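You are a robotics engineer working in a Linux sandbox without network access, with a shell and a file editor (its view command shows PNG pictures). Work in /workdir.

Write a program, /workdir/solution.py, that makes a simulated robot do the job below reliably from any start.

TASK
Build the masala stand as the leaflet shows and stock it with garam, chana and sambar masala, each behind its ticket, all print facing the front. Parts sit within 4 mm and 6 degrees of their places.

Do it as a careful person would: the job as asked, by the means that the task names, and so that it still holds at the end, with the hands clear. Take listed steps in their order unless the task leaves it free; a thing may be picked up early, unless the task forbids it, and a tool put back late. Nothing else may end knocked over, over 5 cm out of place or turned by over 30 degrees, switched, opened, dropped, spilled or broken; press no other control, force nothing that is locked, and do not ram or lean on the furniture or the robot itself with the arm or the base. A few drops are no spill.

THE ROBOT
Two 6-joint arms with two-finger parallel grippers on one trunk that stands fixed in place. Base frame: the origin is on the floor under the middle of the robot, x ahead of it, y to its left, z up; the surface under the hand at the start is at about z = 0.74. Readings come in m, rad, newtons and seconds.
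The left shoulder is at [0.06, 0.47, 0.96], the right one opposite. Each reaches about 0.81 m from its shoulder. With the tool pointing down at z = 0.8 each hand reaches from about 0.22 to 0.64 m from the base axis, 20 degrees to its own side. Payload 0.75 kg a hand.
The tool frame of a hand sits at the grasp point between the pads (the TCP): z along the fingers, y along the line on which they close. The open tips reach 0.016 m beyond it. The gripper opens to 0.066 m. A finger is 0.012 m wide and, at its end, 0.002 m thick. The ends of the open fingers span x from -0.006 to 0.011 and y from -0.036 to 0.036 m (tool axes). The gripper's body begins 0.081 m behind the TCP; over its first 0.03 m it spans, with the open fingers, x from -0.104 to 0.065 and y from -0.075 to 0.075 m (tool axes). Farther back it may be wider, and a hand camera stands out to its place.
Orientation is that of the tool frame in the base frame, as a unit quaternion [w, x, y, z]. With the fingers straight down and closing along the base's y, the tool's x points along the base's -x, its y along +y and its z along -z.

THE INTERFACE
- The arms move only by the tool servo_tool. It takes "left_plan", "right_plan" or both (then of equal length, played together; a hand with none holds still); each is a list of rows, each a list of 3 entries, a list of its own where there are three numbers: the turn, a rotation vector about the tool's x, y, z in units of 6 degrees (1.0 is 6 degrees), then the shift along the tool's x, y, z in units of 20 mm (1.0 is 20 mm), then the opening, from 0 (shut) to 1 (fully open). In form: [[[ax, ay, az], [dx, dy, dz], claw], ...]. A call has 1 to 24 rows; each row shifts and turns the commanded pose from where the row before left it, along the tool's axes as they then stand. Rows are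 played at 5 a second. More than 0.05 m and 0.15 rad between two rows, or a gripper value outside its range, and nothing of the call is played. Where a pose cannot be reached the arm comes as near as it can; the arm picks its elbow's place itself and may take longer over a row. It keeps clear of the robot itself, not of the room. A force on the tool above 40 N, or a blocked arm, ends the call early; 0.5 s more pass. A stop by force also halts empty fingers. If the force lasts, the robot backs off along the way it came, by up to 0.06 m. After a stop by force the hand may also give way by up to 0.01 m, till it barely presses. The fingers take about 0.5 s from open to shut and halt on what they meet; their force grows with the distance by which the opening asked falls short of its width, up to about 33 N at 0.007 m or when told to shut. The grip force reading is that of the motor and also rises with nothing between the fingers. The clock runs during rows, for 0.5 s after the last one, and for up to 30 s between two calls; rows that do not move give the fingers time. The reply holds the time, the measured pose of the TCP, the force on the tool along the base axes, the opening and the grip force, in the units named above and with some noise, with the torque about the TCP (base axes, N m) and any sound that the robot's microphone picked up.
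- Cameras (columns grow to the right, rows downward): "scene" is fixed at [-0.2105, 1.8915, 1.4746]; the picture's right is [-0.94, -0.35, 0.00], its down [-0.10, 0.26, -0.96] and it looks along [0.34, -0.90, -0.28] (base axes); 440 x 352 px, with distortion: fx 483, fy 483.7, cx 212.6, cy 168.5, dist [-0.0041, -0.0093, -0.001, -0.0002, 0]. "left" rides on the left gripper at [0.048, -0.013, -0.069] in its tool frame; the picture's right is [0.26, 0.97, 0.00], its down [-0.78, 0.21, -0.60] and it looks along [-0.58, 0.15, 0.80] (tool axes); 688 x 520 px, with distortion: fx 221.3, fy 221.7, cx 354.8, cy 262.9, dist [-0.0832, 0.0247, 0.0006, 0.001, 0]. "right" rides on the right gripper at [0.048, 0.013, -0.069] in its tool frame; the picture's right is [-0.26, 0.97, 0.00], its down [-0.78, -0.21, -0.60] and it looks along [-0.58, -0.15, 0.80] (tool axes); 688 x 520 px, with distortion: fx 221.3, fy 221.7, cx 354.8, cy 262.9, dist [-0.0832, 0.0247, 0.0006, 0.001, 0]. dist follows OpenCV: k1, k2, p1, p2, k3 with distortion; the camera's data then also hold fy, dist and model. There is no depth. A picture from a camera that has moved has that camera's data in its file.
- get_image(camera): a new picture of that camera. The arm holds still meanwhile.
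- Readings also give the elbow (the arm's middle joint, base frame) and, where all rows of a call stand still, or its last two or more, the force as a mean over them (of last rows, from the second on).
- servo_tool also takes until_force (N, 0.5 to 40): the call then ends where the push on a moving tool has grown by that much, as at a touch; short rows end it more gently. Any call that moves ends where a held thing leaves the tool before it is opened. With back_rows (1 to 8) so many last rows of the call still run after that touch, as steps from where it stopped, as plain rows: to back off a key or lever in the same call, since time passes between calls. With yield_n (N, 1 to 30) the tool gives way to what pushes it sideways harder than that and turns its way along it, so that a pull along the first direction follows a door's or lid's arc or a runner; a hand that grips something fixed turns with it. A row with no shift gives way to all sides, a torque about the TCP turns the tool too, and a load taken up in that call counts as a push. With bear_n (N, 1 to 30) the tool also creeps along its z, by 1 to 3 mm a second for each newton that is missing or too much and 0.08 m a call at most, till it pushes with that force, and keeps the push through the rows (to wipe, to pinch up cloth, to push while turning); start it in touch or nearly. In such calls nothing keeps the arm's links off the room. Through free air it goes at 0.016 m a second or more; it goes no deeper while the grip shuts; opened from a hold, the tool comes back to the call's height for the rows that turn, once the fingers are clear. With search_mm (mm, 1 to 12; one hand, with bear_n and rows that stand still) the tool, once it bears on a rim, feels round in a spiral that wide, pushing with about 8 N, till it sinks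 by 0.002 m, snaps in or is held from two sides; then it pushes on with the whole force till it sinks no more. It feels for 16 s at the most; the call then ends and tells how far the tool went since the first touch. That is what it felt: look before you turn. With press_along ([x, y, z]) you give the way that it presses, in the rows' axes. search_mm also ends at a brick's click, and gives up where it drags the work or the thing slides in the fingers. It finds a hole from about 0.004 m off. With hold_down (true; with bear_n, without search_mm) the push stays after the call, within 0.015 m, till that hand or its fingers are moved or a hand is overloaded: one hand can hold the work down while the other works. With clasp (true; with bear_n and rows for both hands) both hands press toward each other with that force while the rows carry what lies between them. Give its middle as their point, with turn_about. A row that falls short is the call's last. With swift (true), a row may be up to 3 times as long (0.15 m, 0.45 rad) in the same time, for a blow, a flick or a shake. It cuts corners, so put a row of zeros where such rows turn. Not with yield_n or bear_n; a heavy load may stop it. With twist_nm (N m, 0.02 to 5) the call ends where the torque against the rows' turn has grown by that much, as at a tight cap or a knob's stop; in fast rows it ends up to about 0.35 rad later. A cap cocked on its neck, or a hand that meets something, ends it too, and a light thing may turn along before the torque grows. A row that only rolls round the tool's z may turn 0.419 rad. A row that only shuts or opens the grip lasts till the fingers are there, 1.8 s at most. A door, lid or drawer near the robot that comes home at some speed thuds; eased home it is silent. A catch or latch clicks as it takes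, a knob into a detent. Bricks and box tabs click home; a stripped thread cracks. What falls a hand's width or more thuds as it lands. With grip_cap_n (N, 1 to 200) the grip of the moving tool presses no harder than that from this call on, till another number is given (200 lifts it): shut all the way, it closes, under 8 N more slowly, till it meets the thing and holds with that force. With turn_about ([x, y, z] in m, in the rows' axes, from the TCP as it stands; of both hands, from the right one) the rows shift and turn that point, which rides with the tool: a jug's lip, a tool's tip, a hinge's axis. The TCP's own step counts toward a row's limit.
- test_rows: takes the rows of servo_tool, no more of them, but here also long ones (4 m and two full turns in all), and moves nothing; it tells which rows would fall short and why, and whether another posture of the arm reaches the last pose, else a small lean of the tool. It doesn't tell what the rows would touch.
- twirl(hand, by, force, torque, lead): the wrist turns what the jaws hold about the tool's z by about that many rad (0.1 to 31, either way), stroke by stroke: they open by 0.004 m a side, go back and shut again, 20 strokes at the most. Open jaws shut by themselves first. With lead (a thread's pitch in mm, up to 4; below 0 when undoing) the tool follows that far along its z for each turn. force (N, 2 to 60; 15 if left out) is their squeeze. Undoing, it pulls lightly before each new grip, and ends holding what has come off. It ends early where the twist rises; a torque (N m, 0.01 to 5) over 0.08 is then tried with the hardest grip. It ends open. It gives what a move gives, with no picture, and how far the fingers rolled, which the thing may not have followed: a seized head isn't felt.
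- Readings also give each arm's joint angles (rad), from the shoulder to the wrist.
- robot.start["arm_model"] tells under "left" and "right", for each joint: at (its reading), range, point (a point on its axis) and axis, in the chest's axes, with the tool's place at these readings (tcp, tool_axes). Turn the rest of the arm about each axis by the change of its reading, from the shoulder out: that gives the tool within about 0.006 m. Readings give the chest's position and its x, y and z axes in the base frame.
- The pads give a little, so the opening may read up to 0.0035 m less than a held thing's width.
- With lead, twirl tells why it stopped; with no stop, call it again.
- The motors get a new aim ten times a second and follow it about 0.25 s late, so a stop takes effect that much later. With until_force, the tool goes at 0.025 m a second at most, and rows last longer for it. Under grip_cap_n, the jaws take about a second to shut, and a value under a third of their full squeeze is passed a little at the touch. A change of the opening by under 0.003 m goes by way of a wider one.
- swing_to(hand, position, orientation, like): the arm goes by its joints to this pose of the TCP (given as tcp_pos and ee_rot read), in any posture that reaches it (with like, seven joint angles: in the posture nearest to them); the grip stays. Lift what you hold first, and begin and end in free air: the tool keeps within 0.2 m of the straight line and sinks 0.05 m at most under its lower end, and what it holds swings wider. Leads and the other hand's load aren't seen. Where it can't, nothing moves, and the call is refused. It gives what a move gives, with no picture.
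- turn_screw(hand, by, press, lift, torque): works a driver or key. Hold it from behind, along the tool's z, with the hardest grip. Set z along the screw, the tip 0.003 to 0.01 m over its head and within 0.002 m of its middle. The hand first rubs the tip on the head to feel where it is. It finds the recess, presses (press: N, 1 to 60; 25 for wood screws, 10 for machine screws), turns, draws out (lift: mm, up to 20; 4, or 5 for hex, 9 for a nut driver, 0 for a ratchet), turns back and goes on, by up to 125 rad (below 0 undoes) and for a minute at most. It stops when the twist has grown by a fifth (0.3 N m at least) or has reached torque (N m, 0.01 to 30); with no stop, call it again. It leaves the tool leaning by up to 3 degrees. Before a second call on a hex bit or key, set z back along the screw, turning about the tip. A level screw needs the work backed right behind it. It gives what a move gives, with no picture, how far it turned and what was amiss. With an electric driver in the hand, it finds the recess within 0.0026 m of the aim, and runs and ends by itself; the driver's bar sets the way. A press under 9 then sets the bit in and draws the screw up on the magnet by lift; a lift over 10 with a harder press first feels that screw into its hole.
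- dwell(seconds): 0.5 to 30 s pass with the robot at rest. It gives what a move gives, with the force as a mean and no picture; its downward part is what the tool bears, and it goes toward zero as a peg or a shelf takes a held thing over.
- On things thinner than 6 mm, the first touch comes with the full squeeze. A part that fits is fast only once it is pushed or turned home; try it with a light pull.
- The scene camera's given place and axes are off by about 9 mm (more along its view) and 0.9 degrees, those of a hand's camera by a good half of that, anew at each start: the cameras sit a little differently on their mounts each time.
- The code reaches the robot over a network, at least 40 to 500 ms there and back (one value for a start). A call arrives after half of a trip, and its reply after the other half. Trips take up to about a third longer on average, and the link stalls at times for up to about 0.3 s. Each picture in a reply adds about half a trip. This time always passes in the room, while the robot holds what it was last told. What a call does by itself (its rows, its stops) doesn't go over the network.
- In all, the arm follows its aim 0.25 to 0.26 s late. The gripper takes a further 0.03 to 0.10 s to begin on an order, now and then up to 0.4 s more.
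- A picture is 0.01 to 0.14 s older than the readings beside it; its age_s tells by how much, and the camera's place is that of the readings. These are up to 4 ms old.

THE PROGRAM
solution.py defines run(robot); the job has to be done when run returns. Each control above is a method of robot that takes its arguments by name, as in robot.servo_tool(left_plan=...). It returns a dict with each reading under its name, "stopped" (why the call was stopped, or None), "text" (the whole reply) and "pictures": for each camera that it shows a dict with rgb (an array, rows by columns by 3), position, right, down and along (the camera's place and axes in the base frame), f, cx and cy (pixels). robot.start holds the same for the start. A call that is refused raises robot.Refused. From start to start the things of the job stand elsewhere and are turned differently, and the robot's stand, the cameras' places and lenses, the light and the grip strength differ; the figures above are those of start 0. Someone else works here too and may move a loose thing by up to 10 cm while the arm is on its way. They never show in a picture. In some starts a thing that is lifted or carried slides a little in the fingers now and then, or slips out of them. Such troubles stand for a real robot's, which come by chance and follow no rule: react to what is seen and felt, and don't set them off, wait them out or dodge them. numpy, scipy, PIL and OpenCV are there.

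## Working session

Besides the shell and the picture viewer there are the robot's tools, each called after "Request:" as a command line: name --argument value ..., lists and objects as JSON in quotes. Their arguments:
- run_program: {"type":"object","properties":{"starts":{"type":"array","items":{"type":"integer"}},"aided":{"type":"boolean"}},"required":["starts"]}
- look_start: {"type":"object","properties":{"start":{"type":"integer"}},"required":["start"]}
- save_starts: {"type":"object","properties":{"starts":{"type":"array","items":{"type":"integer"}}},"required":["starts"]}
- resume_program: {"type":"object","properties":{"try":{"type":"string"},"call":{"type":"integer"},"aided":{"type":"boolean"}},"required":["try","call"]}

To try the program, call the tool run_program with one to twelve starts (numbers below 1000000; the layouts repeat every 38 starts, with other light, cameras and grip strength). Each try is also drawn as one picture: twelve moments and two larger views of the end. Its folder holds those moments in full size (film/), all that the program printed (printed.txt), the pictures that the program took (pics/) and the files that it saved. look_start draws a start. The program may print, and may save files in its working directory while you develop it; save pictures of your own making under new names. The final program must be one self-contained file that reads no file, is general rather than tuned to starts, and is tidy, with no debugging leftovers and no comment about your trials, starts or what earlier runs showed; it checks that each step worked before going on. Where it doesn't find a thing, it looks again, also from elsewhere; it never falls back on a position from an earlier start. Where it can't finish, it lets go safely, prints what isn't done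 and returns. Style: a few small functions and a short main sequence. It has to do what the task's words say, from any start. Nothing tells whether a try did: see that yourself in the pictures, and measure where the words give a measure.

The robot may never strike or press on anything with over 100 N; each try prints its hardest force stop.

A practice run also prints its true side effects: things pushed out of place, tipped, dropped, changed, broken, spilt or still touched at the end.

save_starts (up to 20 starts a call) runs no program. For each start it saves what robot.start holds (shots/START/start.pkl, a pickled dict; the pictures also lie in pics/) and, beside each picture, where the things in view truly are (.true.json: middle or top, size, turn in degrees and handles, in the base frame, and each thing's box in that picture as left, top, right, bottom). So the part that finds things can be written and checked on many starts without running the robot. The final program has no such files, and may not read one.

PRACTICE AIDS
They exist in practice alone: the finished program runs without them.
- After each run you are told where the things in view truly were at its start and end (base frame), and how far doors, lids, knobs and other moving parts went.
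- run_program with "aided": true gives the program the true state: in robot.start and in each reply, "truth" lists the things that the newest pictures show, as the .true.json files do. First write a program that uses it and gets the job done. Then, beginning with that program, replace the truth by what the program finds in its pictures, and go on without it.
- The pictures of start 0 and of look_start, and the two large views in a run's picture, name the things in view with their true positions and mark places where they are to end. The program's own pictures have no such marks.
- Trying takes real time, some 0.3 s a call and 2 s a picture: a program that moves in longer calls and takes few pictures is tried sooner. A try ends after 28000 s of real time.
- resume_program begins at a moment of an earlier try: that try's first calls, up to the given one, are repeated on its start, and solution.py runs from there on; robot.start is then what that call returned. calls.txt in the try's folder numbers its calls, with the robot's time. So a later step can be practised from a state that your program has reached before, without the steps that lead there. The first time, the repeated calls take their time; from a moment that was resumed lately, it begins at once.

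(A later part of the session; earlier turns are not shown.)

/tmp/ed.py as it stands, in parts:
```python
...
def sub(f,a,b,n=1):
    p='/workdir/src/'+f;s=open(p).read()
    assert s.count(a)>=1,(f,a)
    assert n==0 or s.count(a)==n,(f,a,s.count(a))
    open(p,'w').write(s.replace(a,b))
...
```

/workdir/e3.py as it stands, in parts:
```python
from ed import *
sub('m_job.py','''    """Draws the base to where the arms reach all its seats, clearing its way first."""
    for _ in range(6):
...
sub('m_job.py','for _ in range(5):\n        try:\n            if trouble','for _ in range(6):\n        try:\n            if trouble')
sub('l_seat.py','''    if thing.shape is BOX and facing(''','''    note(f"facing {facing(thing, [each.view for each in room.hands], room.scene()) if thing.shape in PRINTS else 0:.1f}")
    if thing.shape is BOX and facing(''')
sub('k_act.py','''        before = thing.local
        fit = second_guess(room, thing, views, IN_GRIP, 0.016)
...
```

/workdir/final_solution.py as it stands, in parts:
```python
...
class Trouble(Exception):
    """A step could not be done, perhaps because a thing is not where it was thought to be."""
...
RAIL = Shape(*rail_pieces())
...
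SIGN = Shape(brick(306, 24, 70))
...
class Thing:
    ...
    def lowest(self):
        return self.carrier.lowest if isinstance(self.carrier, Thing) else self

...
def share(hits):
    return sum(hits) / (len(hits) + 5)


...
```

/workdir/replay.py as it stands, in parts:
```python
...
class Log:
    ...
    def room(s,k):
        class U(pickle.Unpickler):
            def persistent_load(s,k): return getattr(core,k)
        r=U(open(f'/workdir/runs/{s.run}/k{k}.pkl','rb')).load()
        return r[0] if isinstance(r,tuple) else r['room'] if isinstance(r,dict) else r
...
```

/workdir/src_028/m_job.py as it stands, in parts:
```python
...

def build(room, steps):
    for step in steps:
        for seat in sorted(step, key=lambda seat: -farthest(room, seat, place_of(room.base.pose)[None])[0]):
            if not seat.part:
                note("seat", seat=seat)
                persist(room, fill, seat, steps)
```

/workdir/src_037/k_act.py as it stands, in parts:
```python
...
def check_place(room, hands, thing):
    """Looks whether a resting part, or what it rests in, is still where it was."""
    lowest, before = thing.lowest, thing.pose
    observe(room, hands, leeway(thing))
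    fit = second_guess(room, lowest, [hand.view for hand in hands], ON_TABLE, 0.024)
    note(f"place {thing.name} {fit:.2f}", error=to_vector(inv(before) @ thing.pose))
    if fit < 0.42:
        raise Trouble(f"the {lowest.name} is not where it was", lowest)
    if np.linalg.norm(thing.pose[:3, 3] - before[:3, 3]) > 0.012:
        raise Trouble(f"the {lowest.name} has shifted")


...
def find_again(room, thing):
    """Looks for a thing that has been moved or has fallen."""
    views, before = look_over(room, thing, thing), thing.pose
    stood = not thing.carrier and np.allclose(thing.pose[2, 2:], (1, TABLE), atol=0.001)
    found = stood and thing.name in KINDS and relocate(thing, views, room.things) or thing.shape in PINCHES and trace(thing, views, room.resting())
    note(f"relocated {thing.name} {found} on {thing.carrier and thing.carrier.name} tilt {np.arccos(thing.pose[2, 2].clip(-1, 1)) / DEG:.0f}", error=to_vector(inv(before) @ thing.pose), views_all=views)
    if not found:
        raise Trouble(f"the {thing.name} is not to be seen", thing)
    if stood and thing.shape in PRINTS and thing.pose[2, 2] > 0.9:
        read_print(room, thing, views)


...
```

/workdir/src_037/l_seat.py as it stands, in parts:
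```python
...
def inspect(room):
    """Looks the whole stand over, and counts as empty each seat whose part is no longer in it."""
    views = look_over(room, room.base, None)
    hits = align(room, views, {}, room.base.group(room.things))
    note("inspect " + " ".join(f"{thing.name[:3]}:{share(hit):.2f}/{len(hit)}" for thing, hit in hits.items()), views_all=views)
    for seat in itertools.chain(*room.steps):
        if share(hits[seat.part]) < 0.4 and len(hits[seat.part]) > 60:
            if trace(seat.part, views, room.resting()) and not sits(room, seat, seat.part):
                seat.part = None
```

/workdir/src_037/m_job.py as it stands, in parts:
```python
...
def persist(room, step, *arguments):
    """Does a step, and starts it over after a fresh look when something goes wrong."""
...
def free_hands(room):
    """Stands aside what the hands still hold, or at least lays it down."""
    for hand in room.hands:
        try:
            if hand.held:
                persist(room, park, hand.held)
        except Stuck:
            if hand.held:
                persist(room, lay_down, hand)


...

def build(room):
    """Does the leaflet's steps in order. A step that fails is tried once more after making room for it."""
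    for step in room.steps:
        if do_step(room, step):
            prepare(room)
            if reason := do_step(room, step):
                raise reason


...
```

```bash
cd /workdir; grep -E "relocated (rail|sign)" runs/03?_*/printed.txt | cut -c1-170 | head -30; grep -n "def read_print" -A22 src/*.py | cut -c1-190; grep -n "def views_of" -A25 src/*.py | cut -c1-190
```

```text
runs/032_start163/printed.txt:127 relocated rail True on None tilt 0 1.7 -0.8 -36.9 | -0.6 -0.4 0.2 r:w0.0 F-1,-4,-1
runs/032_start163/printed.txt:455 relocated rail True on base tilt 3 -0.4 0.1 -1.0 | -0.3 0.5 -0.1 
runs/035_start213/printed.txt:105 relocated sign True on None tilt 0 -31.2 34.7 -244.3 | 2.2 -1.7 8.8 l:w0.1 F-2,1,-1
runs/035_start216/printed.txt:1179 relocated sign True on None tilt 0 4.0 1.5 -36.7 | 0.1 -0.0 0.9 l:w0.1 F-4,-1,-2
runs/035_start219/printed.txt:397 relocated rail True on None tilt 0 -2.8 1.0 -35.8 | -0.2 0.6 -1.2 r:w0.0 F-4,-1,-2
runs/036_start233/printed.txt:1103 relocated sign True on base tilt 0 3.2 -3.1 2.2 | -1.0 0.8 0.1 
runs/036_start239/printed.txt:100 relocated sign True on None tilt 0 17.2 10.0 -40.0 | -1.5 -0.5 8.0 r:w0.0 F-3,1,-0
runs/036_start239/printed.txt:468 relocated rail True on None tilt 57 -6.0 -47.4 -54.1 | 57.2 13.6 -7.9 l:w0.0 F3,2,3
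runs/036_start239/printed.txt:505 relocated rail True on None tilt 0 -0.6 -10.4 -3.0 | -57.1 0.0 0.3 l:w0.0 F3,1,0
runs/036_start256/printed.txt:127 relocated rail True on None tilt 0 -1.1 0.9 -35.7 | -0.4 0.3 -0.7 l:w0.4 F0,-0,-3
runs/036_start262/printed.txt: 99 relocated sign True on None tilt 0 -4.3 -4.0 -87.1 | -0.2 0.5 -0.2 l:w0.0 F-2,-1,-4
runs/037_start239/printed.txt: 30 relocated rail True on None tilt 177 -3.3 -53.6 -44.2 | 0.0 -164.9 3.1 l:w0.2 F4,2,1
src/h_room.py:183:def read_print(room, thing, views):
src/h_room.py-184-    """Finds which face of a thing is its front, looking from nearer if need be."""
src/h_room.py-185-    for _ in range(3):
src/h_room.py-186-        if abs(facing(thing, views, room.things)) > 1.2:
src/h_room.py-187-            break
src/h_room.py-188-        plainness = lambda view, *_: sum(abs(weight) for weight, *_ in faces(thing, [view], room.things))
src/h_room.py-189-        options = [(*vantage(hand, thing, room.things, room.obstacles(hand, alone=True), plainness), hand) for hand in room.hands]
src/h_room.py-190-        _, q, hand = max(options, key=lambda option: option[0])
src/h_room.py-191-        room.travel(hand, q)
src/h_room.py-192-        observe(room, [hand])
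src/h_room.py-193-        views.append(hand.view)
src/h_room.py-194-    if facing(thing, views, room.things) < 0:
src/h_room.py-195-        thing.local = thing.local @ turn(2, np.pi)
src/h_room.py-196-
src/h_room.py-197-
src/h_room.py-198-def survey(room):
src/h_room.py-199-    """Looks over the whole table and lists what stands on it."""
src/h_room.py-200-    room.things = []
src/h_room.py-201-    for hand in room.hands:
src/h_room.py-202-        hand.errors = np.zeros(len(ERROR_SPREAD))
src/h_room.py-203-    calibrate_cameras(room)
src/h_room.py-204-    above = overview(room, 0)
src/h_room.py-205-    views = above + calibrate_arms(room, above)
src/h_room.py:112:def views_of(room, hand, point, stray=0):
src/h_room.py-113-    """Pictures of a place from above, with the arm in differing postures."""
src/h_room.py-114-    views, around = [], room.obstacles(hand, alone=True)
src/h_room.py-115-    heading = np.arctan2(*(point - hand.shoulder)[1::-1]) / DEG + np.random.uniform(-stray, stray)
src/h_room.py-116-    for bearing, steep, roll in ((0, 10, 0), (30, 20, 60), (-30, 20, -60), (0, 45, -30), (-15, 30, 80)):
src/h_room.py-117-        options = itertools.product(range(steep, 66, 5), np.arange(0.26, 0.62, 0.03))
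src/h_room.py-118-        for slope, distance in sorted(options, key=lambda option: option[1] + option[0] * 0.004):
src/h_room.py-119-            tool = shift(*point) @ outlook(heading + bearing * hand.side, slope, distance, roll * hand.side) @ shift(*-hand.mount[:3, 3])
src/h_room.py-120-            q = hand.solve(tool)
src/h_room.py-121-            if tool[2, 3] > 1.0 and hand.within_limits(q) and around.clear(hand.solids(q, hand.width), 0.04):
src/h_room.py-122-                room.travel(hand, q)
src/h_room.py-123-                views.append(hand.look())
src/h_room.py-124-                break
src/h_room.py-125-    return views
src/h_room.py-126-
src/h_room.py-127-
src/h_room.py-128-def rough_base(views):
src/h_room.py-129-    """The middle of the broad maroon patch, and the way its sides run."""
src/h_room.py-130-    patch = cv2.GaussianBlur(votes(views, "maroon", 0.05), (0, 0), 2) > 0.6
src/h_room.py-131-    patch = cv2.morphologyEx(np.uint8(patch), cv2.MORPH_OPEN, cv2.getStructuringElement(cv2.MORPH_ELLIPSE, (25, 25)))
src/h_room.py-132-    if not patch.any():
src/h_room.py-133-        raise Trouble("the base is not to be seen")
src/h_room.py-134-    outline = max(cv2.findContours(patch, cv2.RETR_LIST, cv2.CHAIN_APPROX_SIMPLE)[0], key=cv2.contourArea)
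src/h_room.py-135-    (column, row), _, angle = cv2.minAreaRect(outline)
src/h_room.py-136-    return planar(GRID_X[0] + row * CELL, GRID_Y[0] + column * CELL, -angle * DEG)
src/h_room.py-137-
```

```bash
cd /workdir; export OMP_NUM_THREADS=1; grep -h " inspect " runs/03[56]_*/printed.txt | cut -c1-330 | head -22; cat src/f_trace.py | sed -n 60,140p; grep -n "class Room" -A16 src/h_room.py; grep -n "^PINCHES" -A12 src/*.py | cut -c1-200
```

```text
1105 inspect bas:0.80/1577 sig:0.86/1005 div:0.90/226 div:0.80/240 div:0.83/213 div:0.84/221 cha:0.48/231 gar:0.78/191 sam:0.75/186 pos:0.70/66 pos:0.65/73 rai:0.81/1024 gar:0.85/439 gar:0.76/418 gar:0.72/480 cha:0.86/597 cha:0.86/535 cha:0.79/481 sam:0.79/505 sam:0.78/480 sam:0.80/445
1042 inspect bas:0.69/1500 sig:0.78/999 div:0.54/233 div:0.84/163 div:0.84/252 div:0.84/242 cha:0.84/202 gar:0.80/157 sam:0.72/180 pos:0.76/86 pos:0.57/83 rai:0.77/888 gar:0.71/417 gar:0.55/424 gar:0.64/490 cha:0.84/580 cha:0.78/534 cha:0.80/528 sam:0.60/460 sam:0.80/502 sam:0.73/515
1193 inspect bas:0.78/1452 sig:0.78/1030 div:0.84/224 div:0.77/295 div:0.79/113 div:0.80/71 cha:0.79/151 gar:0.75/129 sam:0.78/153 pos:0.73/88 pos:0.81/111 rai:0.96/695 gar:0.90/352 gar:0.79/287 gar:0.87/362 cha:0.92/459 cha:0.89/476 cha:0.78/387 sam:0.69/515 sam:0.78/381 sam:0.74/502
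1038 inspect bas:0.79/1487 sig:0.77/991 div:0.78/241 div:0.80/220 div:0.87/209 div:0.90/179 cha:0.71/219 gar:0.84/169 sam:0.84/179 pos:0.80/89 pos:0.76/87 rai:0.83/905 gar:0.74/413 gar:0.78/456 cha:0.87/524 cha:0.47/525 cha:0.79/541 sam:0.76/447 sam:0.82/473 sam:0.56/385 gar:0.88/412
1127 inspect bas:0.87/1400 sig:0.68/825 div:0.63/169 div:0.90/195 div:0.80/280 div:0.85/123 cha:0.70/187 gar:0.78/194 sam:0.43/175 pos:0.35/55 pos:0.78/60 rai:0.84/964 gar:0.79/387 gar:0.75/331 gar:0.64/369 cha:0.85/370 cha:0.88/465 cha:0.84/432 sam:0.86/456 sam:0.81/475 sam:0.79/360
1025 inspect bas:0.85/1408 sig:0.55/980 div:0.86/165 div:0.92/239 div:0.89/139 div:0.89/231 cha:0.88/198 gar:0.80/162 sam:0.83/192 pos:0.76/61 pos:0.79/73 rai:0.93/1045 gar:0.75/376 gar:0.75/435 gar:0.86/430 cha:0.81/506 cha:0.81/522 cha:0.74/442 sam:0.72/476 sam:0.85/428 sam:0.77/399
1231 inspect bas:0.85/1266 sig:0.81/993 div:0.79/216 div:0.76/253 div:0.74/87 div:0.83/59 cha:0.74/109 gar:0.92/113 sam:0.81/114 pos:0.28/83 pos:0.79/100 rai:0.92/533 gar:0.78/407 gar:0.78/325 gar:0.75/385 cha:0.88/394 cha:0.84/272 cha:0.91/366 sam:0.80/199 sam:0.89/253 sam:0.88/314
1180 inspect bas:0.84/1319 sig:0.86/1172 div:0.84/108 div:0.83/231 div:0.82/191 div:0.84/72 cha:0.82/126 gar:0.80/93 sam:0.81/135 pos:0.83/152 pos:0.75/162 rai:0.95/430 gar:0.80/250 gar:0.81/195 gar:0.86/275 cha:0.88/334 cha:0.77/281 cha:0.88/354 sam:0.46/335 sam:0.83/292 sam:0.78/309
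1225 inspect bas:0.84/1529 sig:0.86/977 div:0.86/217 div:0.89/238 div:0.55/185 div:0.88/204 cha:0.87/215 gar:0.83/200 sam:0.79/194 pos:0.78/74 pos:0.89/68 rai:0.86/970 gar:0.83/484 gar:0.82/429 gar:0.76/457 cha:0.83/561 cha:0.81/478 cha:0.78/590 sam:0.69/385 sam:0.57/504 sam:0.74/519
1195 inspect bas:0.86/1546 sig:0.85/973 div:0.82/188 div:0.86/211 div:0.61/143 div:0.85/332 cha:0.19/210 gar:0.83/219 sam:0.84/177 pos:0.92/109 pos:0.84/65 rai:0.84/1008 gar:0.75/426 gar:0.74/482 gar:0.68/483 cha:0.75/527 cha:0.89/515 cha:0.83/423 sam:0.81/467 sam:0.85/510 sam:0.79/393
1077 inspect bas:0.82/1581 sig:0.83/912 div:0.90/229 div:0.92/214 div:0.76/229 div:0.84/246 cha:0.85/204 gar:0.74/194 sam:0.79/193 pos:0.87/56 pos:0.89/56 rai:0.85/1136 gar:0.83/507 gar:0.67/414 gar:0.85/464 cha:0.84/579 cha:0.85/436 cha:0.88/592 sam:0.78/470 sam:0.77/544 sam:0.80/373
1129 inspect bas:0.79/1604 sig:0.74/905 div:0.79/211 div:0.71/209 div:0.68/271 div:0.82/156 cha:0.77/204 gar:0.62/185 sam:0.43/202 pos:0.50/69 pos:0.30/48 rai:0.72/1005 gar:0.71/480 gar:0.74/406 cha:0.77/535 cha:0.61/426 cha:0.77/500 sam:0.59/434 sam:0.66/497 sam:0.40/388 gar:0.69/394
1052 inspect bas:0.72/1512 sig:0.54/945 div:0.86/200 div:0.88/252 div:0.65/232 div:0.66/167 cha:0.69/218 gar:0.72/194 sam:0.59/188 pos:0.72/64 pos:0.81/64 rai:0.70/1007 gar:0.76/437 gar:0.73/472 gar:0.69/424 cha:0.81/568 cha:0.74/454 cha:0.73/552 sam:0.64/515 sam:0.72/421 sam:0.79/462
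1256 inspect bas:0.73/1279 sig:0.87/917 div:0.78/78 div:0.80/51 div:0.84/153 div:0.83/260 cha:0.73/107 gar:0.64/95 sam:0.46/105 pos:0.84/71 pos:0.76/111 rai:0.94/490 gar:0.90/263 gar:0.76/195 gar:0.82/252 cha:0.90/353 cha:0.69/345 cha:0.79/298 sam:0.74/421 sam:0.84/395 sam:0.75/301
1312 inspect bas:0.84/1190 sig:0.87/1078 div:0.84/129 div:0.82/234 div:0.79/100 div:0.85/67 cha:0.85/126 gar:0.76/112 sam:0.84/102 pos:0.76/74 pos:0.90/124 rai:0.97/652 gar:0.79/360 gar:0.61/255 cha:0.77/406 cha:0.94/462 cha:0.80/371 sam:0.74/346 sam:0.76/454 sam:0.70/394 gar:0.87/322
1051 inspect bas:0.84/1585 sig:0.78/996 div:0.88/186 div:0.81/219 div:0.59/271 div:0.86/230 cha:0.80/239 gar:0.79/179 sam:0.85/187 pos:0.60/67 pos:0.82/86 rai:0.86/1002 gar:0.52/458 gar:0.82/450 gar:0.82/442 cha:0.85/576 cha:0.87/544 cha:0.76/536 sam:0.77/460 sam:0.83/444 sam:0.78/514
1109 inspect bas:0.80/1363 sig:0.90/1068 div:0.81/144 div:0.82/273 div:0.83/141 div:0.84/74 cha:0.74/144 gar:0.37/136 sam:0.40/118 pos:0.73/74 pos:0.48/117 rai:0.88/678 gar:0.83/381 gar:0.52/307 gar:0.66/365 cha:0.84/509 cha:0.73/366 cha:0.88/484 sam:0.59/508 sam:0.59/356 sam:0.74/426
1032 inspect bas:0.72/1435 sig:0.76/813 div:0.82/121 div:0.72/192 div:0.72/217 div:0.85/236 cha:0.55/182 gar:0.31/175 sam:0.62/159 pos:0.79/62 pos:0.50/43 rai:0.74/937 gar:0.71/371 gar:0.75/402 gar:0.67/387 cha:0.84/474 cha:0.75/408 cha:0.87/441 sam:0.64/340 sam:0.82/360 sam:0.72/406
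1252 inspect bas:0.81/1269 sig:0.83/1091 div:0.73/197 div:0.77/211 div:0.76/94 div:0.70/56 cha:0.85/110 gar:0.73/103 sam:0.72/118 pos:0.88/113 pos:0.89/117 rai:0.78/552 gar:0.73/246 gar:0.80/222 gar:0.75/167 cha:0.87/348 cha:0.86/332 cha:0.82/303 sam:0.83/306 sam:0.71/295 sam:0.78/310
        back, covered, edged, count = np.float32(turns.inv().as_matrix()), 0, 0, 20
        for view, colour, distance in self.sights:
            axes, ray = back @ np.float32(view.camera[:3, :3]), np.float32(places - view.camera[:3, 3])
            project = lambda points: view.pixels(np.float32(points) @ axes + (ray @ np.float32(view.camera[:3, :3]))[:, None])
            eye = np.c_[-(back @ ray[..., None])[..., 0], np.ones(len(ray))] / np.linalg.norm(ray, axis=1, keepdims=True)
            covered += ((eye @ self.skin_planes.T).clip(0) * sample(colour, project(self.skin))).mean(1)
            pixels = project(self.edges)
            along = project(self.edges + 0.002 * self.ways) - pixels
            way = np.round(np.arctan2(along[..., 1], along[..., 0]) / np.pi * 8).astype(int) % 8
            u, v = np.moveaxis(pixels.round().astype(int).clip(0, np.subtract(colour.shape[::-1], 1)), -1, 0)
            weight = ((eye @ self.planes.T > 0) @ self.borders) * view.free[v, u] * np.linalg.norm(along, axis=2)
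            edged += (weight * (1 - np.minimum(distance[way, v, u] / 12, 1))).sum(1)
            count += weight.sum(1)
        return 4 * covered / len(self.sights) + edged / count

    def likeliest(self, poses, count=8):
        """The best poses, no two alike, that many random tries climb to from about these ones."""
        starts = np.array(poses)[np.random.randint(len(poses), size=12000)] @ shift(*self.middle)
        size = np.random.rand(len(starts), 1) ** 0.7
        places = starts[:, :3, 3] + 0.16 * size ** 2 * np.random.uniform(-1, 1, (len(starts), 3))
        turns = Rotation.from_rotvec(size * np.random.randn(len(starts), 3) * (0, 0, 0.8)) * Rotation.from_matrix(starts[:, :3, :3])
        yaws = Rotation.from_rotvec(np.outer(np.random.rand(len(starts) // 2), (0, 0, 7)))
        turns[::2] = yaws * QUARTER_TURNS[np.random.randint(24, size=len(yaws))]
        places += self.depth(places, turns)
        merits, levers = self.merit(places, turns), np.sqrt((self.skin ** 2).sum(1).mean() - (self.skin ** 2).mean(0)) * 2
        for k, size in enumerate(np.geomspace(0.02, 0.001, 240)):
            keep = np.argsort(-merits)[:int(400 * 0.5 ** (k / 80))]
            places, turns, merits = places[keep], turns[keep], merits[keep]
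            steps = size * np.random.randn(2, len(keep), 3) * (np.random.rand(2, len(keep), 3) < 0.4)
            new_places, new_turns = places + turns.apply(steps[0]), turns * Rotation.from_rotvec(steps[1] / levers)
            new_places += self.depth(new_places, new_turns)
            better = np.flatnonzero((new_merits := self.merit(new_places, new_turns)) > merits)
            places[better], merits[better], turns[better] = new_places[better], new_merits[better], new_turns[better]
        kept = []
        for k in np.argsort(-merits):
            pose = from_vector(np.r_[places[k], turns[k].as_rotvec()]) @ shift(*-self.middle)
            if len(kept) < count and all(mismatch(self.shape, pose, other) > 0.005 for _, other in kept):
                kept.append((merits[k], pose))
        return kept


def mismatch(shape, one, other):
    """How far the corners of a shape at one pose lie from those at another."""
    return cdist(apply(one, shape.corners), apply(other, shape.corners)).min(1).max()


def orient(thing, views, scene, last):
    """Of the ways round in which a part fills the same space, takes the one that its slots, or its print and its last pose, speak for."""
    middle, trials = shift(*thing.shape.middle), []
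    if thing.shape is RAIL:
        roll = np.arctan2(*thing.pose[2, 1:3])
        faces = [thing.pose @ middle @ turn(0, k * np.pi / 2 - roll) @ inv(middle) for k in range(4)]
        return best_fit(thing, views, scene, [(thing.pose, FIXED, 0.03)] + [(pose, LOOSE, 0) for pose in faces])
    for pose in thing.pose @ middle @ np.array([np.eye(4)] + [turn(k, np.pi) for k in range(3) if thing.shape is not DIVIDER]) @ inv(middle):
        thing.local = pose
        printed = np.clip(facing(thing, views, scene), -1, 1) if thing.shape in PRINTS else 0
        trials.append((pose, FIXED, (pose[:3, :3] * last[:3, :3]).sum() / 4 + printed / 2))
    return best_fit(thing, views, scene, trials)


def trace(thing, views, scene):
    """Finds a part that has fallen, however it lies, and what it rests on."""
    last, others = thing.pose, [other for other in scene if other is not thing]
    search = Search(thing, views, others)
    thing.put(last, None)
    best_fit(thing, views, scene, [(pose, LOOSE, merit) for merit, pose in search.likeliest([last] + [home.pose for home in thing.homes])])
    homes = [home.pose for home in thing.homes if mismatch(thing.shape, home.pose, thing.pose) < 0.012]
    best_fit(thing, views, scene, [(thing.pose, FIXED, 0)] + [(pose, IN_RACK, 0.15) for pose in homes])
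    if orient(thing, views, scene, last) < 0.45:
        thing.local = last
        return False
    sunk = search.depth(apply(thing.pose, thing.shape.middle)[None], Rotation.from_matrix(thing.pose[None, :3, :3]))[0, 2]
    thing.local = shift(z=sunk * (-0.003 < sunk < 0.007)) @ thing.pose
    touched = sorted(Obstacles(others).near([(thing.shape, thing.pose)], 0.005), key=lambda contact: contact[1])
    if touched and bounds(thing.shape, thing.pose)[0][2] > TABLE + 0.003:
        thing.put(thing.pose, touched[0][0].lowest)
    elif thing.pose[2, 2] > 0.995:
        thing.local = planar(*place_of(thing.pose))
    return True


10:class Room:
11-    """Both hands, everything that has been found, and the steps of the job."""
12-
13-    def __init__(self, robot):
14-        self.hands = [Hand(robot, "left", 1), Hand(robot, "right", -1)]
15-        self.things, self.steps, self.passes = [], leaflet_steps(), {}
16-        self.base = self.table = None
17-        self.fixtures = [Thing("table", Shape(brick(900, 1900, 40, x=600, z=-40)), shift(z=TABLE)),
18-                         Thing("deck", DECK, shift(z=TABLE)), Thing("mast", Shape(brick(300, 130, 900, x=-70)), shift(z=TABLE))]
19-
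20-    def named(self, *names):
21-        return [thing for thing in self.things if thing.name in names]
22-
23-    def resting(self):
24-        """The things that no hand holds, and whose shape is known well enough to go by."""
25-        return [thing for thing in self.things if thing.carrier not in self.hands and thing.shape is not LEAFLET]
26-
src/i_plan.py:6:PINCHES = {BOX: [(0, 95, 0), (-22, 95, 0.2), (22, 95, 0.2), (-25, 60, 0.6), (25, 60, 0.6), (-22, 15, 1), (22, 15, 1), (0, 102, 1)],
src/i_plan.py-7-           DIVIDER: [(62, 97, 0.1), (35, 86, 0), (5, 75, 0.6), (-35, 60, 1.2), (70, 50, 1.5), (-70, 30, 2), (0, 15, 1)],
src/i_plan.py-8-           TICKET: [(0, 32, 0), (-16, 32, 0.6), (16, 32, 0.6), (-19, 12, 1), (19, 12, 1)],
src/i_plan.py-9-           POST: [(0, 172, 0), (0, 140, 0.3), (0, 90, 0.8), (-3, 110, 1.5), (3, 110, 1.5)],
src/i_plan.py-10-           RAIL: [(0, 16, 0), (-20, 16, 0.8), (20, 16, 0.8), (-45, 16, 2.5), (45, 16, 2.5), (0, 6, 1), (0, 21, 8),
src/i_plan.py-11-                  (-20, 5, 2), (20, 5, 2), (-45, 5, 3.5), (45, 5, 3.5)],
src/i_plan.py-12-           SIGN: [(0, 54, 0), (-20, 54, 1), (20, 54, 1), (0, 16, 1)]}
src/i_plan.py-13-# Where a part that lies on a broad face may be pinched by its edges (x and z in mm), and whether across its height.
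src/i_plan.py-14-EDGE_PINCHES = {TICKET: [(0, 14, 0), (0, 28, 0), (-16, 21, 1), (16, 21, 1)], RAIL: [(-45, 10, 1), (45, 10, 1), (-20, 10, 1), (20, 10, 1)]}
src/i_plan.py-15-TILTS = (0, 10, 20, 28, 35, 40, 45, 52, 60, 75, 90, 110, 135, 160)
src/i_plan.py-16-# How far the fingers open beyond a part, how much of that has to be free (mm), and what speaks against so little.
src/i_plan.py-17-OPENINGS = ((24, 24, 0), (12, 12, 0.3), (10, 0, 5))
src/i_plan.py-18-HANDOVER_COST, BLOCKER_COST = 3, 8
```

```bash
cd /workdir; export OMP_NUM_THREADS=1; grep -hE "left [01]\.[0-9]+" runs/03[56]_*/printed.txt | wc -l; for f in runs/03[3-6]_*/printed.txt; do awk '/==== .*ticket/{t=1} /==== (garam|chana|sambar) *[^t]*$/{t=0} t&&/ (left|stuck|sweep|TROUBLE)/{print FILENAME, $0}' $f; done | cut -c6-130 | head -120; grep -h "====" runs/036_start239/printed.txt | head -12
```

```text
384
033_start190/printed.txt 434 left 0.87 -0.5 0.3 -0.0 | -0.0 -0.0 0.1 
033_start190/printed.txt 458 stuck 1.1 2.2 11.1 | -0.0 0.0 0.3 r:w2.9 F0,-0,8
033_start190/printed.txt 459 sweep -2.8 1.0 11.1 | 0.0 0.9 -0.3 b 0.0 0.0 0.0  r:w2.9 F-2,-6,6
033_start190/printed.txt 461 stuck -1.0 2.1 10.6 | -0.0 0.1 -0.1 r:w2.9 F-2,-6,6
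033_start190/printed.txt 462 sweep -4.1 1.4 10.8 | 0.4 1.2 -0.3 b -0.9 0.0 2.5  r:w2.9 F2,6,4
033_start190/printed.txt 464 stuck -2.6 2.1 11.1 | 0.3 0.1 -0.1 r:w2.9 F2,6,4
033_start190/printed.txt 465 sweep -2.4 1.5 11.2 | -0.1 1.4 -0.2 b -2.5 0.2 5.1  r:w2.9 F-3,-7,11
033_start190/printed.txt 467 stuck -0.9 2.8 12.0 | -0.0 0.0 -0.1 r:w2.9 F-3,-7,11
033_start190/printed.txt 468 sweep -0.4 -1.4 3.4 | -0.2 1.0 -0.1 b -3.2 0.4 2.6  r:w2.9 F5,11,-3
033_start190/printed.txt 471 stuck -0.3 0.4 -0.6 | -0.1 1.9 0.2 r:w2.9 F-2,0,7
033_start190/printed.txt 475 left 0.77 0.7 0.2 -0.0 | -0.0 -0.0 -0.0 
033_start190/printed.txt 503 stuck -0.5 0.3 -1.0 | 0.0 0.0 0.0 r:w2.4 F-2,-1,10
033_start190/printed.txt 507 left 0.76 -0.3 -0.1 -0.0 | -0.0 -0.0 -0.1 
033_start190/printed.txt 543 stuck 0.4 -1.0 -0.5 | 0.4 0.0 -0.4 l:w36.7 F1,-2,7
033_start190/printed.txt 547 left 0.65 0.8 -0.8 -0.0 | 0.0 0.0 -0.4 
033_start190/printed.txt 581 stuck 0.2 1.0 -0.1 | 0.1 0.1 -0.3 l:w36.5 F0,-0,5
033_start190/printed.txt 585 left 0.73 0.3 2.1 -0.0 | -0.0 0.0 -0.0 
033_start190/printed.txt 626 left 0.83 1.0 1.2 0.0 | 0.0 -0.0 -0.2 
033_start190/printed.txt 649 stuck -3.3 1.2 57.2 | 0.4 0.9 -0.1 l:w36.5 F5,-5,4
033_start190/printed.txt 652 stuck 3.4 2.5 57.1 | 0.9 -2.2 -0.0 l:w36.5 F3,-2,6
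033_start190/printed.txt 655 stuck 6.5 2.0 56.5 | 0.9 -5.0 0.1 l:w36.5 F-5,8,9
033_start190/printed.txt 656 sweep -2.4 1.0 48.4 | 0.2 0.1 -0.2 b 0.4 1.2 3.5  l:w36.5 F6,-6,-1
033_start190/printed.txt 664 stuck 0.3 2.4 31.6 | 0.8 0.9 0.0 l:w36.5 F1,-1,15
033_start190/printed.txt 665 sweep 0.2 -1.1 23.1 | 0.0 -0.1 -0.1 b 0.8 2.1 1.7  l:w36.5 F6,-7,0
033_start190/printed.txt 670 stuck 0.6 0.4 -0.4 | 0.1 0.3 -0.4 l:w36.5 F2,-1,6
033_start190/printed.txt 674 left 0.57 3.3 1.7 -2.0 | 0.5 -1.2 -1.4 
033_start190/printed.txt 720 left 0.80 1.6 1.1 -0.0 | -0.0 -0.0 -0.1 
033_start190/printed.txt 786 left 0.93 0.3 2.8 -0.4 | 0.9 -0.0 0.4 
033_start190/printed.txt 830 left 0.81 -0.4 -0.2 -1.4 | -0.5 -0.4 0.2 
033_start190/printed.txt 861 stuck -0.2 4.1 56.6 | 0.8 -0.6 0.3 l:w36.9 F6,-3,-1
033_start190/printed.txt 877 left 0.77 -0.8 0.2 -0.0 | -0.0 -0.0 -0.9 
033_start190/printed.txt 932 left 0.79 -1.6 0.7 -0.0 | 0.0 -0.0 -0.4 
033_start190/printed.txt 967 left 0.77 0.4 0.3 -0.0 | -0.0 0.0 0.0 
033_start190/printed.txt 999 stuck -2.7 1.6 -0.1 | 0.1 1.2 -0.0 r:w12.9 F-0,-0,8
033_start190/printed.txt 1003 left 0.74 -0.5 0.3 -0.0 | -0.4 0.0 0.0 
033_start190/printed.txt 1040 stuck -2.0 1.7 1.5 | 0.2 -0.6 -0.1 r:w23.6 F5,3,11
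033_start190/printed.txt 1044 left 0.83 0.7 2.0 -0.0 | 1.6 -0.1 -0.4 
033_start196/printed.txt 382 left 0.62 -0.1 0.2 -0.0 | -1.8 -0.4 -0.1 
033_start196/printed.txt 406 stuck -1.4 0.7 -0.9 | 0.1 0.8 0.1 r:w2.6 F0,2,7
033_start196/printed.txt 410 left 0.77 0.0 -0.2 -0.0 | -1.0 -0.8 -0.2 
033_start196/printed.txt 439 stuck -1.8 1.1 -1.8 | 0.1 1.0 0.0 r:w3.0 F-1,1,9
033_start196/printed.txt 443 left 0.68 -0.7 0.2 0.0 | -0.0 -0.0 -0.3 
033_start196/printed.txt 479 stuck 0.3 1.7 -1.0 | 0.3 -0.1 -0.1 l:w36.5 F0,-1,7
033_start196/printed.txt 483 left 0.78 -0.0 1.1 -0.0 | -0.0 -0.0 -0.3 
033_start196/printed.txt 510 stuck 1.1 1.9 58.5 | 0.4 -0.9 0.0 l:w36.4 F3,-5,-0
033_start196/printed.txt 526 left 0.87 1.2 0.1 -0.0 | 0.0 0.0 -0.3 
033_start196/printed.txt 567 left 0.86 -1.8 -0.5 -0.7 | 0.1 0.6 0.2 
033_start196/printed.txt 592 stuck -0.5 1.3 52.0 | -0.0 -0.2 0.1 l:w36.3 F0,-1,1
033_start196/printed.txt 602 stuck 1.7 2.2 -0.4 | 0.7 -0.1 0.2 l:w36.3 F2,-2,8
033_start196/printed.txt 606 left 0.82 0.1 1.9 -0.5 | -0.5 0.4 0.2 
033_start196/printed.txt 649 stuck 0.3 2.1 0.4 | 0.2 -0.5 -0.2 l:w36.4 F1,-1,6
033_start196/printed.txt 653 left 0.73 0.4 1.7 0.0 | -0.0 0.0 -0.5 
033_start196/printed.txt 681 stuck 1.7 3.1 55.8 | 0.5 -0.4 0.6 l:w36.5 F5,-8,1
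033_start196/printed.txt 694 stuck 1.5 -0.4 0.4 | 0.4 -1.0 0.1 l:w36.5 F0,-0,6
033_start196/printed.txt 698 left 0.72 -0.0 -0.6 -0.0 | -0.0 -0.0 -0.6 
033_start196/printed.txt 710 !! stopped in row 7 (right hand): the held thing left the tool; the commanded pose is now the me
033_start196/printed.txt 710 TROUBLE the garam slipped out of the fingers || stopped in row 7 (right hand): the held thing le
033_start196/printed.txt 771 left 0.77 -0.2 0.7 -1.4 | -0.6 0.1 0.3 
033_start196/printed.txt 823 TROUBLE the right hand finds no clear way || 
033_start196/printed.txt 823 TROUBLE the right hand finds no clear way || 
033_start196/printed.txt 823 TROUBLE the right hand finds no clear way || 
033_start196/printed.txt 823 TROUBLE the right hand finds no clear way || 
033_start196/printed.txt 862 left 0.85 -0.8 -0.6 -0.9 | 0.0 0.4 -0.1 
033_start196/printed.txt 928 left 0.88 -1.5 1.6 -0.8 | -0.5 -0.4 0.0 
033_start196/printed.txt 961 stuck -0.2 -1.0 45.5 | -0.1 0.4 0.5 r:w13.1 F3,3,1
033_start196/printed.txt 964 stuck -0.7 -1.0 46.5 | -0.2 0.8 0.1 r:w13.1 F6,5,4
033_start196/printed.txt 967 stuck 0.2 -1.4 45.6 | -0.6 0.1 0.5 r:w13.1 F7,5,4
033_start196/printed.txt 970 stuck 0.9 -1.8 46.2 | -0.8 -0.3 0.1 r:w13.1 F4,3,5
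033_start196/printed.txt 973 stuck 0.4 -1.3 45.5 | -0.7 -0.8 -0.2 r:w13.1 F4,4,3
033_start196/printed.txt 983 left 0.72 1.0 -1.3 0.0 | 0.0 0.0 -0.7 
033_start196/printed.txt 1017 left 0.74 -0.9 -1.0 -0.0 | 0.0 -0.0 -0.6 
033_start196/printed.txt 1051 stuck -0.6 1.6 -0.4 | 0.4 -0.2 0.5 r:w23.5 F-3,-2,0
033_start196/printed.txt 1055 left 0.92 -0.6 2.5 -0.9 | 0.5 -0.1 0.2 
033_start200/printed.txt 476 left 0.70 -0.5 0.5 0.0 | -0.0 -0.0 -0.0 
033_start200/printed.txt 511 left 0.67 -0.5 -0.4 0.0 | 0.0 -0.0 -0.2 
033_start200/printed.txt 544 left 0.73 0.6 0.1 -0.0 | 0.7 -0.9 -0.1 
033_start200/printed.txt 581 stuck 2.1 0.9 -1.5 | -0.2 -0.5 -0.6 l:w36.7 F0,-1,8
033_start200/printed.txt 585 left 0.84 0.1 0.7 0.0 | -0.0 0.0 -1.0 
033_start200/printed.txt 617 left 0.84 -1.2 -0.9 -1.1 | -0.2 0.1 -0.3 
033_start200/printed.txt 659 stuck 4.0 0.4 -1.0 | 0.2 -1.3 -0.2 l:w36.6 F2,-3,10
033_start200/printed.txt 663 left 0.81 1.3 0.2 -0.0 | 0.0 0.0 -0.4 
033_start200/printed.txt 692 stuck 1.1 0.4 52.1 | 0.3 -0.8 -0.6 l:w36.8 F-1,-1,0
033_start200/printed.txt 706 left 0.82 1.0 1.7 -0.0 | -0.0 0.0 -0.1 
033_start200/printed.txt 731 stuck -4.4 1.1 56.2 | 0.9 5.4 0.2 l:w36.6 F0,-3,8
033_start200/printed.txt 732 sweep 3.6 1.1 57.2 | 0.5 -0.5 -0.1 b 2.1 0.2 0.1  l:w36.6 F5,-5,3
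033_start200/printed.txt 734 stuck -4.3 1.3 57.7 | 0.8 4.0 0.0 l:w36.6 F5,-5,3
033_start200/printed.txt 735 sweep 1.4 2.0 51.0 | 0.4 -0.3 0.2 b 2.6 0.3 3.1  l:w36.6 F-6,5,-2
033_start200/printed.txt 750 left 0.84 -2.1 -1.7 -0.1 | -1.0 0.5 -0.6 
033_start200/printed.txt 787 stuck -1.4 1.4 0.0 | 0.6 -0.1 -0.4 l:w36.7 F0,1,4
033_start200/printed.txt 791 left 0.69 -1.6 1.5 0.0 | 0.0 -0.0 -0.7 
033_start200/printed.txt 831 left 0.60 -2.7 -0.7 0.0 | -0.9 0.1 0.3 
033_start200/printed.txt 904 stuck 2.0 1.2 40.0 | 0.1 -0.7 -0.3 l:w36.4 F2,-1,1
033_start200/printed.txt 916 left 0.73 1.2 1.4 -0.0 | -0.0 -0.0 -0.1 
033_start200/printed.txt 970 left 0.75 -2.3 -0.4 0.0 | -0.3 -0.4 -0.2 
033_start200/printed.txt 1026 left 0.76 0.4 -0.5 -0.9 | -0.3 0.1 -0.8 
033_start200/printed.txt 1061 left 0.78 -0.9 -0.1 -0.0 | -0.0 -0.0 -0.0 
033_start200/printed.txt 1088 stuck -0.5 1.8 1.2 | 0.5 -0.8 0.2 r:w24.2 F6,5,-0
033_start200/printed.txt 1092 left 0.63 -0.2 1.6 0.0 | 1.3 0.2 -0.0 
033_start202/printed.txt 457 stuck 0.8 -1.1 11.1 | 0.3 1.4 0.5 r:w2.9 F2,2,12
033_start202/printed.txt 458 sweep -1.3 1.3 8.8 | 0.3 0.7 -0.0 b -0.3 0.0 0.5  r:w2.9 F0,-2,1
033_start202/printed.txt 460 stuck 0.0 -0.3 7.9 | 0.2 0.0 0.2 r:w2.9 F0,-2,1
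033_start202/printed.txt 467 left 0.72 0.4 -0.2 -0.0 | -0.0 -0.0 -0.1 
033_start202/printed.txt 491 stuck -3.4 -1.4 12.2 | 0.0 1.2 -0.1 r:w2.6 F-1,-4,8
033_start202/printed.txt 492 sweep 0.6 1.9 10.5 | 0.2 0.5 -0.6 b -1.6 -0.0 0.7  r:w2.6 F-2,-5,3
033_start202/printed.txt 494 stuck 3.1 0.6 10.0 | 0.4 -3.1 -0.4 r:w2.6 F-2,-5,3
033_start202/printed.txt 495 sweep -1.7 1.0 1.7 | 0.2 0.5 -0.2 b -1.6 0.4 2.3  r:w2.6 F4,10,-4
033_start202/printed.txt 501 left 0.78 0.5 0.0 -0.0 | -0.0 0.0 0.4 
033_start202/printed.txt 543 left 0.82 -0.0 -0.5 -0.0 | 0.0 0.0 -0.2 
033_start202/printed.txt 568 stuck 4.4 2.6 69.6 | 0.7 -0.6 0.1 l:w36.9 F0,-0,1
033_start202/printed.txt 581 stuck 2.0 1.3 -1.0 | 0.6 -0.8 0.1 l:w36.9 F1,-0,6
033_start202/printed.txt 585 left 0.76 1.0 0.9 -0.0 | -0.0 0.0 0.3 
033_start202/printed.txt 620 stuck 0.9 0.9 -0.3 | 0.1 -0.3 -0.1 l:w36.6 F1,0,9
033_start202/printed.txt 624 left 0.92 0.5 1.6 -0.0 | -0.0 -0.0 0.1 
033_start202/printed.txt 660 stuck 0.7 1.2 -0.2 | 0.2 0.0 -0.0 l:w36.6 F-1,-0,10
033_start202/printed.txt 664 left 0.78 0.4 1.8 -0.0 | -0.0 -0.0 -0.1 
033_start202/printed.txt 704 left 0.75 1.2 0.2 -0.0 | 0.0 0.0 -0.1 
033_start202/printed.txt 748 left 0.86 -2.8 -2.8 -0.2 | 0.0 0.7 -0.1 
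033_start202/printed.txt 788 left 0.82 0.4 2.3 -0.4 | -0.2 0.4 0.6 
033_start202/printed.txt 826 left 0.74 0.1 -1.0 -0.0 | -1.0 0.2 -0.2 
033_start202/printed.txt 858 stuck 1.8 2.2 -0.6 | 0.4 -0.3 0.0 l:w36.5 F3,-2,14
203 ==== divider [46.   2.3] t=645 cpu=90
250 ==== divider [-46.    2.3] t=760 cpu=96
288 ==== divider [138.    2.3] t=832 cpu=100
382 ==== divider [-138.     2.3] t=1030 cpu=107
420 ==== rail [   0. -106.] t=1116 cpu=111
903 ==== rail [   0. -106.] t=2760 cpu=255
```

```bash
cd /workdir; export OMP_NUM_THREADS=1; cp -r src src_038; python - <<'E'
from ed import *
sub('h_room.py','self.base = self.table = None','self.base = self.table = self.found_again = None')
sub('k_act.py','''        raise Trouble(f"the {lowest.name} has shifted")
''','''        needs_overview = lowest.shape in (RAIL, SIGN) and lowest is not room.found_again
        raise Trouble(f"the {lowest.name} has shifted", lowest if needs_overview else None)
''')
sub('k_act.py','''    """Looks whether a resting part, or what it rests in, is still where it was."""
''','''    """Looks whether a resting part, or what it rests in, is still where it was.

    From close by, a long part looks much the same all along, so one that has shifted is looked for from above."""
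''')
sub('k_act.py','''        raise Trouble(f"the {thing.name} is not to be seen", thing)
    if stood''','''        raise Trouble(f"the {thing.name} is not to be seen", thing)
    room.found_again = thing
    if stood''')
sub('m_job.py','''    """Stands aside what the hands still hold, or at least lays it down."""
    for hand in room.hands:
        try:
            if hand.held:
                persist(room, park, hand.held)
''','''    """Stands aside what the hands still hold and takes a fresh look at it, or at least lays it down."""
    for hand in room.hands:
        try:
            if thing := hand.held:
                persist(room, park, thing)
                persist(room, find_again, thing)
''')
sub('l_seat.py','''        if share(hits[seat.part]) < 0.4 and''','''        if seat.part and share(hits[seat.part]) < 0.4 and''')
sub('m_job.py','''def build(room):
    """Does the leaflet's steps in order. A step that fails is tried once more after making room for it."""
    for step in room.steps:
''','''def build(room, steps):
    """Does these steps of the leaflet in order. A step that fails is tried once more after making room for it."""
    for step in steps:
''')
sub('m_job.py','''        build(room)
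        persist(room, inspect)
        build(room)
''','''        for steps in (room.steps[:STEPS_BEFORE_STOCKING], room.steps):
            build(room, steps)
            persist(room, inspect)
            build(room, steps)
''')
E
grep -n "def leaflet_steps" -B3 -A16 src/*.py | cut -c1-210; cat src/y_dev.py; sed -n 1,75p src/j_stand.py | cut -c1-200; grep -n "^def plan(" -A50 src/i_plan.py | cut -c1-200
```

```text
src/j_stand.py-35-        return (shift(z=self.rise) @ self.local @ np.array(tools) @ shift(z=-HAND))[:, :3, 3]
src/j_stand.py-36-
src/j_stand.py-37-
src/j_stand.py:38:def leaflet_steps():
src/j_stand.py-39-    """The seats of each step, in the leaflet's order."""
src/j_stand.py-40-    rail = Seat("rail", RAIL, 0, -106, 16, 14, 35, drop=7)
src/j_stand.py-41-    posts = [Seat("post", POST, x, 105, 30, 50, 68) for x in (-115, 115)]
src/j_stand.py-42-    return [[Seat("divider", DIVIDER, x, 2.3, 12, 68, 85, yaw=90, lead=-3.3) for x in SLOTS],
src/j_stand.py-43-            [rail],
src/j_stand.py-44-            [Seat(name + " ticket", TICKET, x, -106, 24, 12, 30, bearer=rail) for name, x in LANES.items()],
src/j_stand.py-45-            *[[Seat(name, BOX, x, y, z, depth, depth + 14) for name, x in LANES.items()]
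src/j_stand.py-46-              for y, z, depth in ((-53.5, 22, 65), (4.5, 47, 62), (62, 72, 52))],
src/j_stand.py-47-            posts,
src/j_stand.py-48-            [Seat("sign", SIGN, 0, 105, 195, 20, 38)]]
src/j_stand.py-49-
src/j_stand.py-50-
src/j_stand.py-51-def foresee(room, thing, place):
src/j_stand.py-52-    """The room as it will be when the last part of this kind is due, with the base at this place; and the stations for that part."""
src/j_stand.py-53-    seats = [seat for step in room.steps for seat in step]
src/j_stand.py-54-    *earlier, last = seats[:max(k for k, seat in enumerate(seats) if seat.name == thing.name) + 1]
def note(*words, **more):
    NOTE(*words, **more)


def NOTE(*words, **more):
    pass
# ---------------------------------------------------------------- the stand, and where it can be built

class Seat:
    """The place of one part on the base (mm), and how it goes in.

    It is brought from rise above, meets the stand at depth, is held back by lead till then and let go at drop."""

    def __init__(self, name, shape, x, y, z, depth, rise, yaw=0, lead=0, drop=0, bearer=None):
        self.name, self.shape, self.bearer, self.part, self.aside = name, shape, bearer, None, 0
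        self.depth, self.rise, self.lead, self.drop = np.array([depth, rise, lead, drop]) * MM
        self.local = planar(x * MM, y * MM, yaw * DEG, z * MM)

    def nearest(self, base, pose):
        return max(self.poses(base), key=lambda own: own[:3, 0] @ pose[:3, 0])

    def goal(self, base, pose):
        """Where a part that is near this pose has to go, given how the part that bears it really sits."""
        if not self.bearer:
            return self.nearest(base, pose)
        return self.bearer.part.pose @ inv(self.bearer.nearest(base, self.bearer.part.pose)) @ self.nearest(base, pose)

    def poses(self, base):
        """The poses that fill this seat equally well."""
        ways = {RAIL: 2, POST: 4}.get(self.shape, 1)
        return [base.pose @ self.local @ turn(2, 2 * np.pi * k / ways) for k in range(ways)]

    def stations(self, room, thing):
        return [Station(room, thing, pose, self.rise, self.drop) for pose in self.poses(room.base)]

    def wrists(self):
        """Where, seen from the base, a wrist may be that holds the part over this seat."""
        x, z, _ = PINCHES[self.shape][0]
        tilt = 20 if self.shape is RAIL else 38
        tools = [turn(2, quarter * np.pi / 2 * (self.shape is POST)) @ pinch(x, z, sign * tilt, 0) for sign in (1, -1) for quarter in (0, 1)]
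        return (shift(z=self.rise) @ self.local @ np.array(tools) @ shift(z=-HAND))[:, :3, 3]


def leaflet_steps():
    """The seats of each step, in the leaflet's order."""
    rail = Seat("rail", RAIL, 0, -106, 16, 14, 35, drop=7)
    posts = [Seat("post", POST, x, 105, 30, 50, 68) for x in (-115, 115)]
    return [[Seat("divider", DIVIDER, x, 2.3, 12, 68, 85, yaw=90, lead=-3.3) for x in SLOTS],
            [rail],
            [Seat(name + " ticket", TICKET, x, -106, 24, 12, 30, bearer=rail) for name, x in LANES.items()],
            *[[Seat(name, BOX, x, y, z, depth, depth + 14) for name, x in LANES.items()]
              for y, z, depth in ((-53.5, 22, 65), (4.5, 47, 62), (62, 72, 52))],
            posts,
            [Seat("sign", SIGN, 0, 105, 195, 20, 38)]]


def foresee(room, thing, place):
    """The room as it will be when the last part of this kind is due, with the base at this place; and the stations for that part."""
    seats = [seat for step in room.steps for seat in step]
    *earlier, last = seats[:max(k for k, seat in enumerate(seats) if seat.name == thing.name) + 1]
    earlier += [seat for step in room.steps if last in step for seat in step if seat is not last]
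    later = copy.copy(room)
    later.base = Thing("base", BASE, planar(*place))
    later.things = [other for other in room.things if other.name not in [seat.name for seat in [last, *earlier]] and other is not room.base]
    later.things += [later.base] + [Thing(seat.name, seat.shape, seat.local, later.base) for seat in set(earlier)]
    return later, last.stations(later, thing)


def farthest(room, seat, places):
    """How far the nearer arm must stretch to fill a seat, with the base at each of these places (x, y, yaw)."""
    wrists = seat.wrists()
    flat = (places[:, 0] + 1j * places[:, 1])[:, None] + np.exp(1j * places[:, 2:]) * (wrists[:, 0] + 1j * wrists[:, 1])
    return np.min([np.hypot(np.abs(flat - complex(*hand.shoulder[:2])), wrists[:, 2] + TABLE - hand.shoulder[2]) for hand in room.hands], (0, 2))


def stretch_at(room, places):
    return np.max([farthest(room, seat, np.atleast_2d(places)) for step in room.steps for seat in step if not seat.part], 0)


# Walls of the base that can be pinched: x, y and z of their tops, their thickness (mm), and the way they run.
WALLS = [(x, y, z, width, 0) for x in (-112, -70, -22, 22, 70, 112) for y, z, width in ((-83, 30, 14), (-24.5, 55, 13), (33.5, 80, 13))]
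124:def plan(room, thing, targets, loose=()):
125-    """The cheapest chain of hands and grasps that takes a part from where it is to one of the target stations."""
126-    grasps, own = grasps_on(thing.shape)
127-    held = np.zeros(len(grasps), bool)
128-    if thing.carrier in room.hands:
129-        grasps, own, held = np.r_[grasps, [thing.grasp]], np.r_[own, 0], np.r_[held, True]
130-        source, starts = None, np.array([np.where(held & (thing.carrier is hand), 0, np.inf) for hand in room.hands])
131-    else:
132-        source = Station(room, thing, thing.pose)
133-        starts = np.array([source.strain(hand, grasps) + own / 2 for hand in room.hands])
134-    ends = np.array([[target.strain(hand, grasps, np.where(held, 0.4, 1)[:, None]) + own for hand in room.hands] for target in targets])
135-    passes, known = handover_costs(room, thing.shape, grasps) + np.float32(own[:, None] + own) / 2, {}
136-    while True:
137-        cost, chain = cheapest_chain(starts, passes, ends.min(0))
138-        if np.isinf(cost):
139-            return Plan(cost, thing, None, [], None, [], [])
140-        best = ends[:, chain[-1][0], chain[-1][1]].argmin()
141-        stops = [(source, *chain[0], starts)] * bool(source) + [(targets[best], *chain[-1], ends[best])]
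142-        pairs = [dict(pair) for pair in zip(chain, chain[1:])]
143-        if fresh := [stop for stop in stops if stop[:3] not in known]:
144-            station, side, k, costs = fresh[0]
145-            no_choice = held[k] or station is source and thing.carrier is room.base
146-            known[station, side, k] = station.access(room.hands[side], grasps[k], loose, 0.001 if no_choice else 0.003)
147-            costs[side, k] += known[station, side, k].cost
148-        elif bad := next((pair for pair in pairs if meeting(room, thing, {room.hands[i]: grasps[pair[i]] for i in pair}) is None), None):
149-            passes[bad[0], bad[1]] = np.inf
150-        else:
151-            return Plan(cost, thing, source, [(room.hands[side], grasps[k]) for side, k in chain], targets[best],
152-                        [station.pose @ grasps[k] for station, _, k, _ in stops], sum((known[stop[:3]].blockers for stop in stops), []))
153-
154-
155-@functools.cache
156-def swings():
157-    """Ways to get the open fingers slantwise around one end of a box and swing it round or draw it in: cost, grasp, and the box's way."""
158-    found = []
159-    for slant, end, side in itertools.product((15, 25, 33, 40, 46), (0, np.pi), (1, -1)):
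160-        hook, angle, full = 12 - slant / 8, -side * slant * DEG, max(slant, 28)
161-        width = 2 * BOX.high[1] / np.cos(angle) + hook * MM * abs(np.tan(angle))
162-        corner = turn(2, end) @ shift(BOX.high[0], side * BOX.high[1]) @ turn(2, angle) @ shift(y=-side * width / 2)
163-        for cost, pivot, degrees, draw in ((0, -40, full, 20), (0.5, -40, full, 0), (1, 0, full, 0), (2, -40, 15, 60), (3, -40, 18, 15)):
164-            middle, move = turn(2, end) @ shift(pivot * MM), corner[:3, 0] * draw * MM
165-            way = [shift(*move * part) @ middle @ turn(2, -side * degrees * DEG * part) @ inv(middle) for part in np.linspace(0, 1, 5)]
166-            found += [(cost + slant / 8 + z / 100, corner @ pinch(6 - hook, z, -tilt, flip), np.array(way))
167-                      for z, tilt, flip in itertools.product((55, 75, 95, 103), (40, 50, 56, 62, 70, 80), (0, 1))]
168-    return found
169-
170-
171-def plan_swing(room, box, loose=()):
172-    """The best swing for a box that stands too far off for a square grasp."""
173-    options, best = [], Swing(np.inf, box, None, None, None, [], [])
174-    for (cost, grasp, way), hand in itertools.product(swings(), room.hands):
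```

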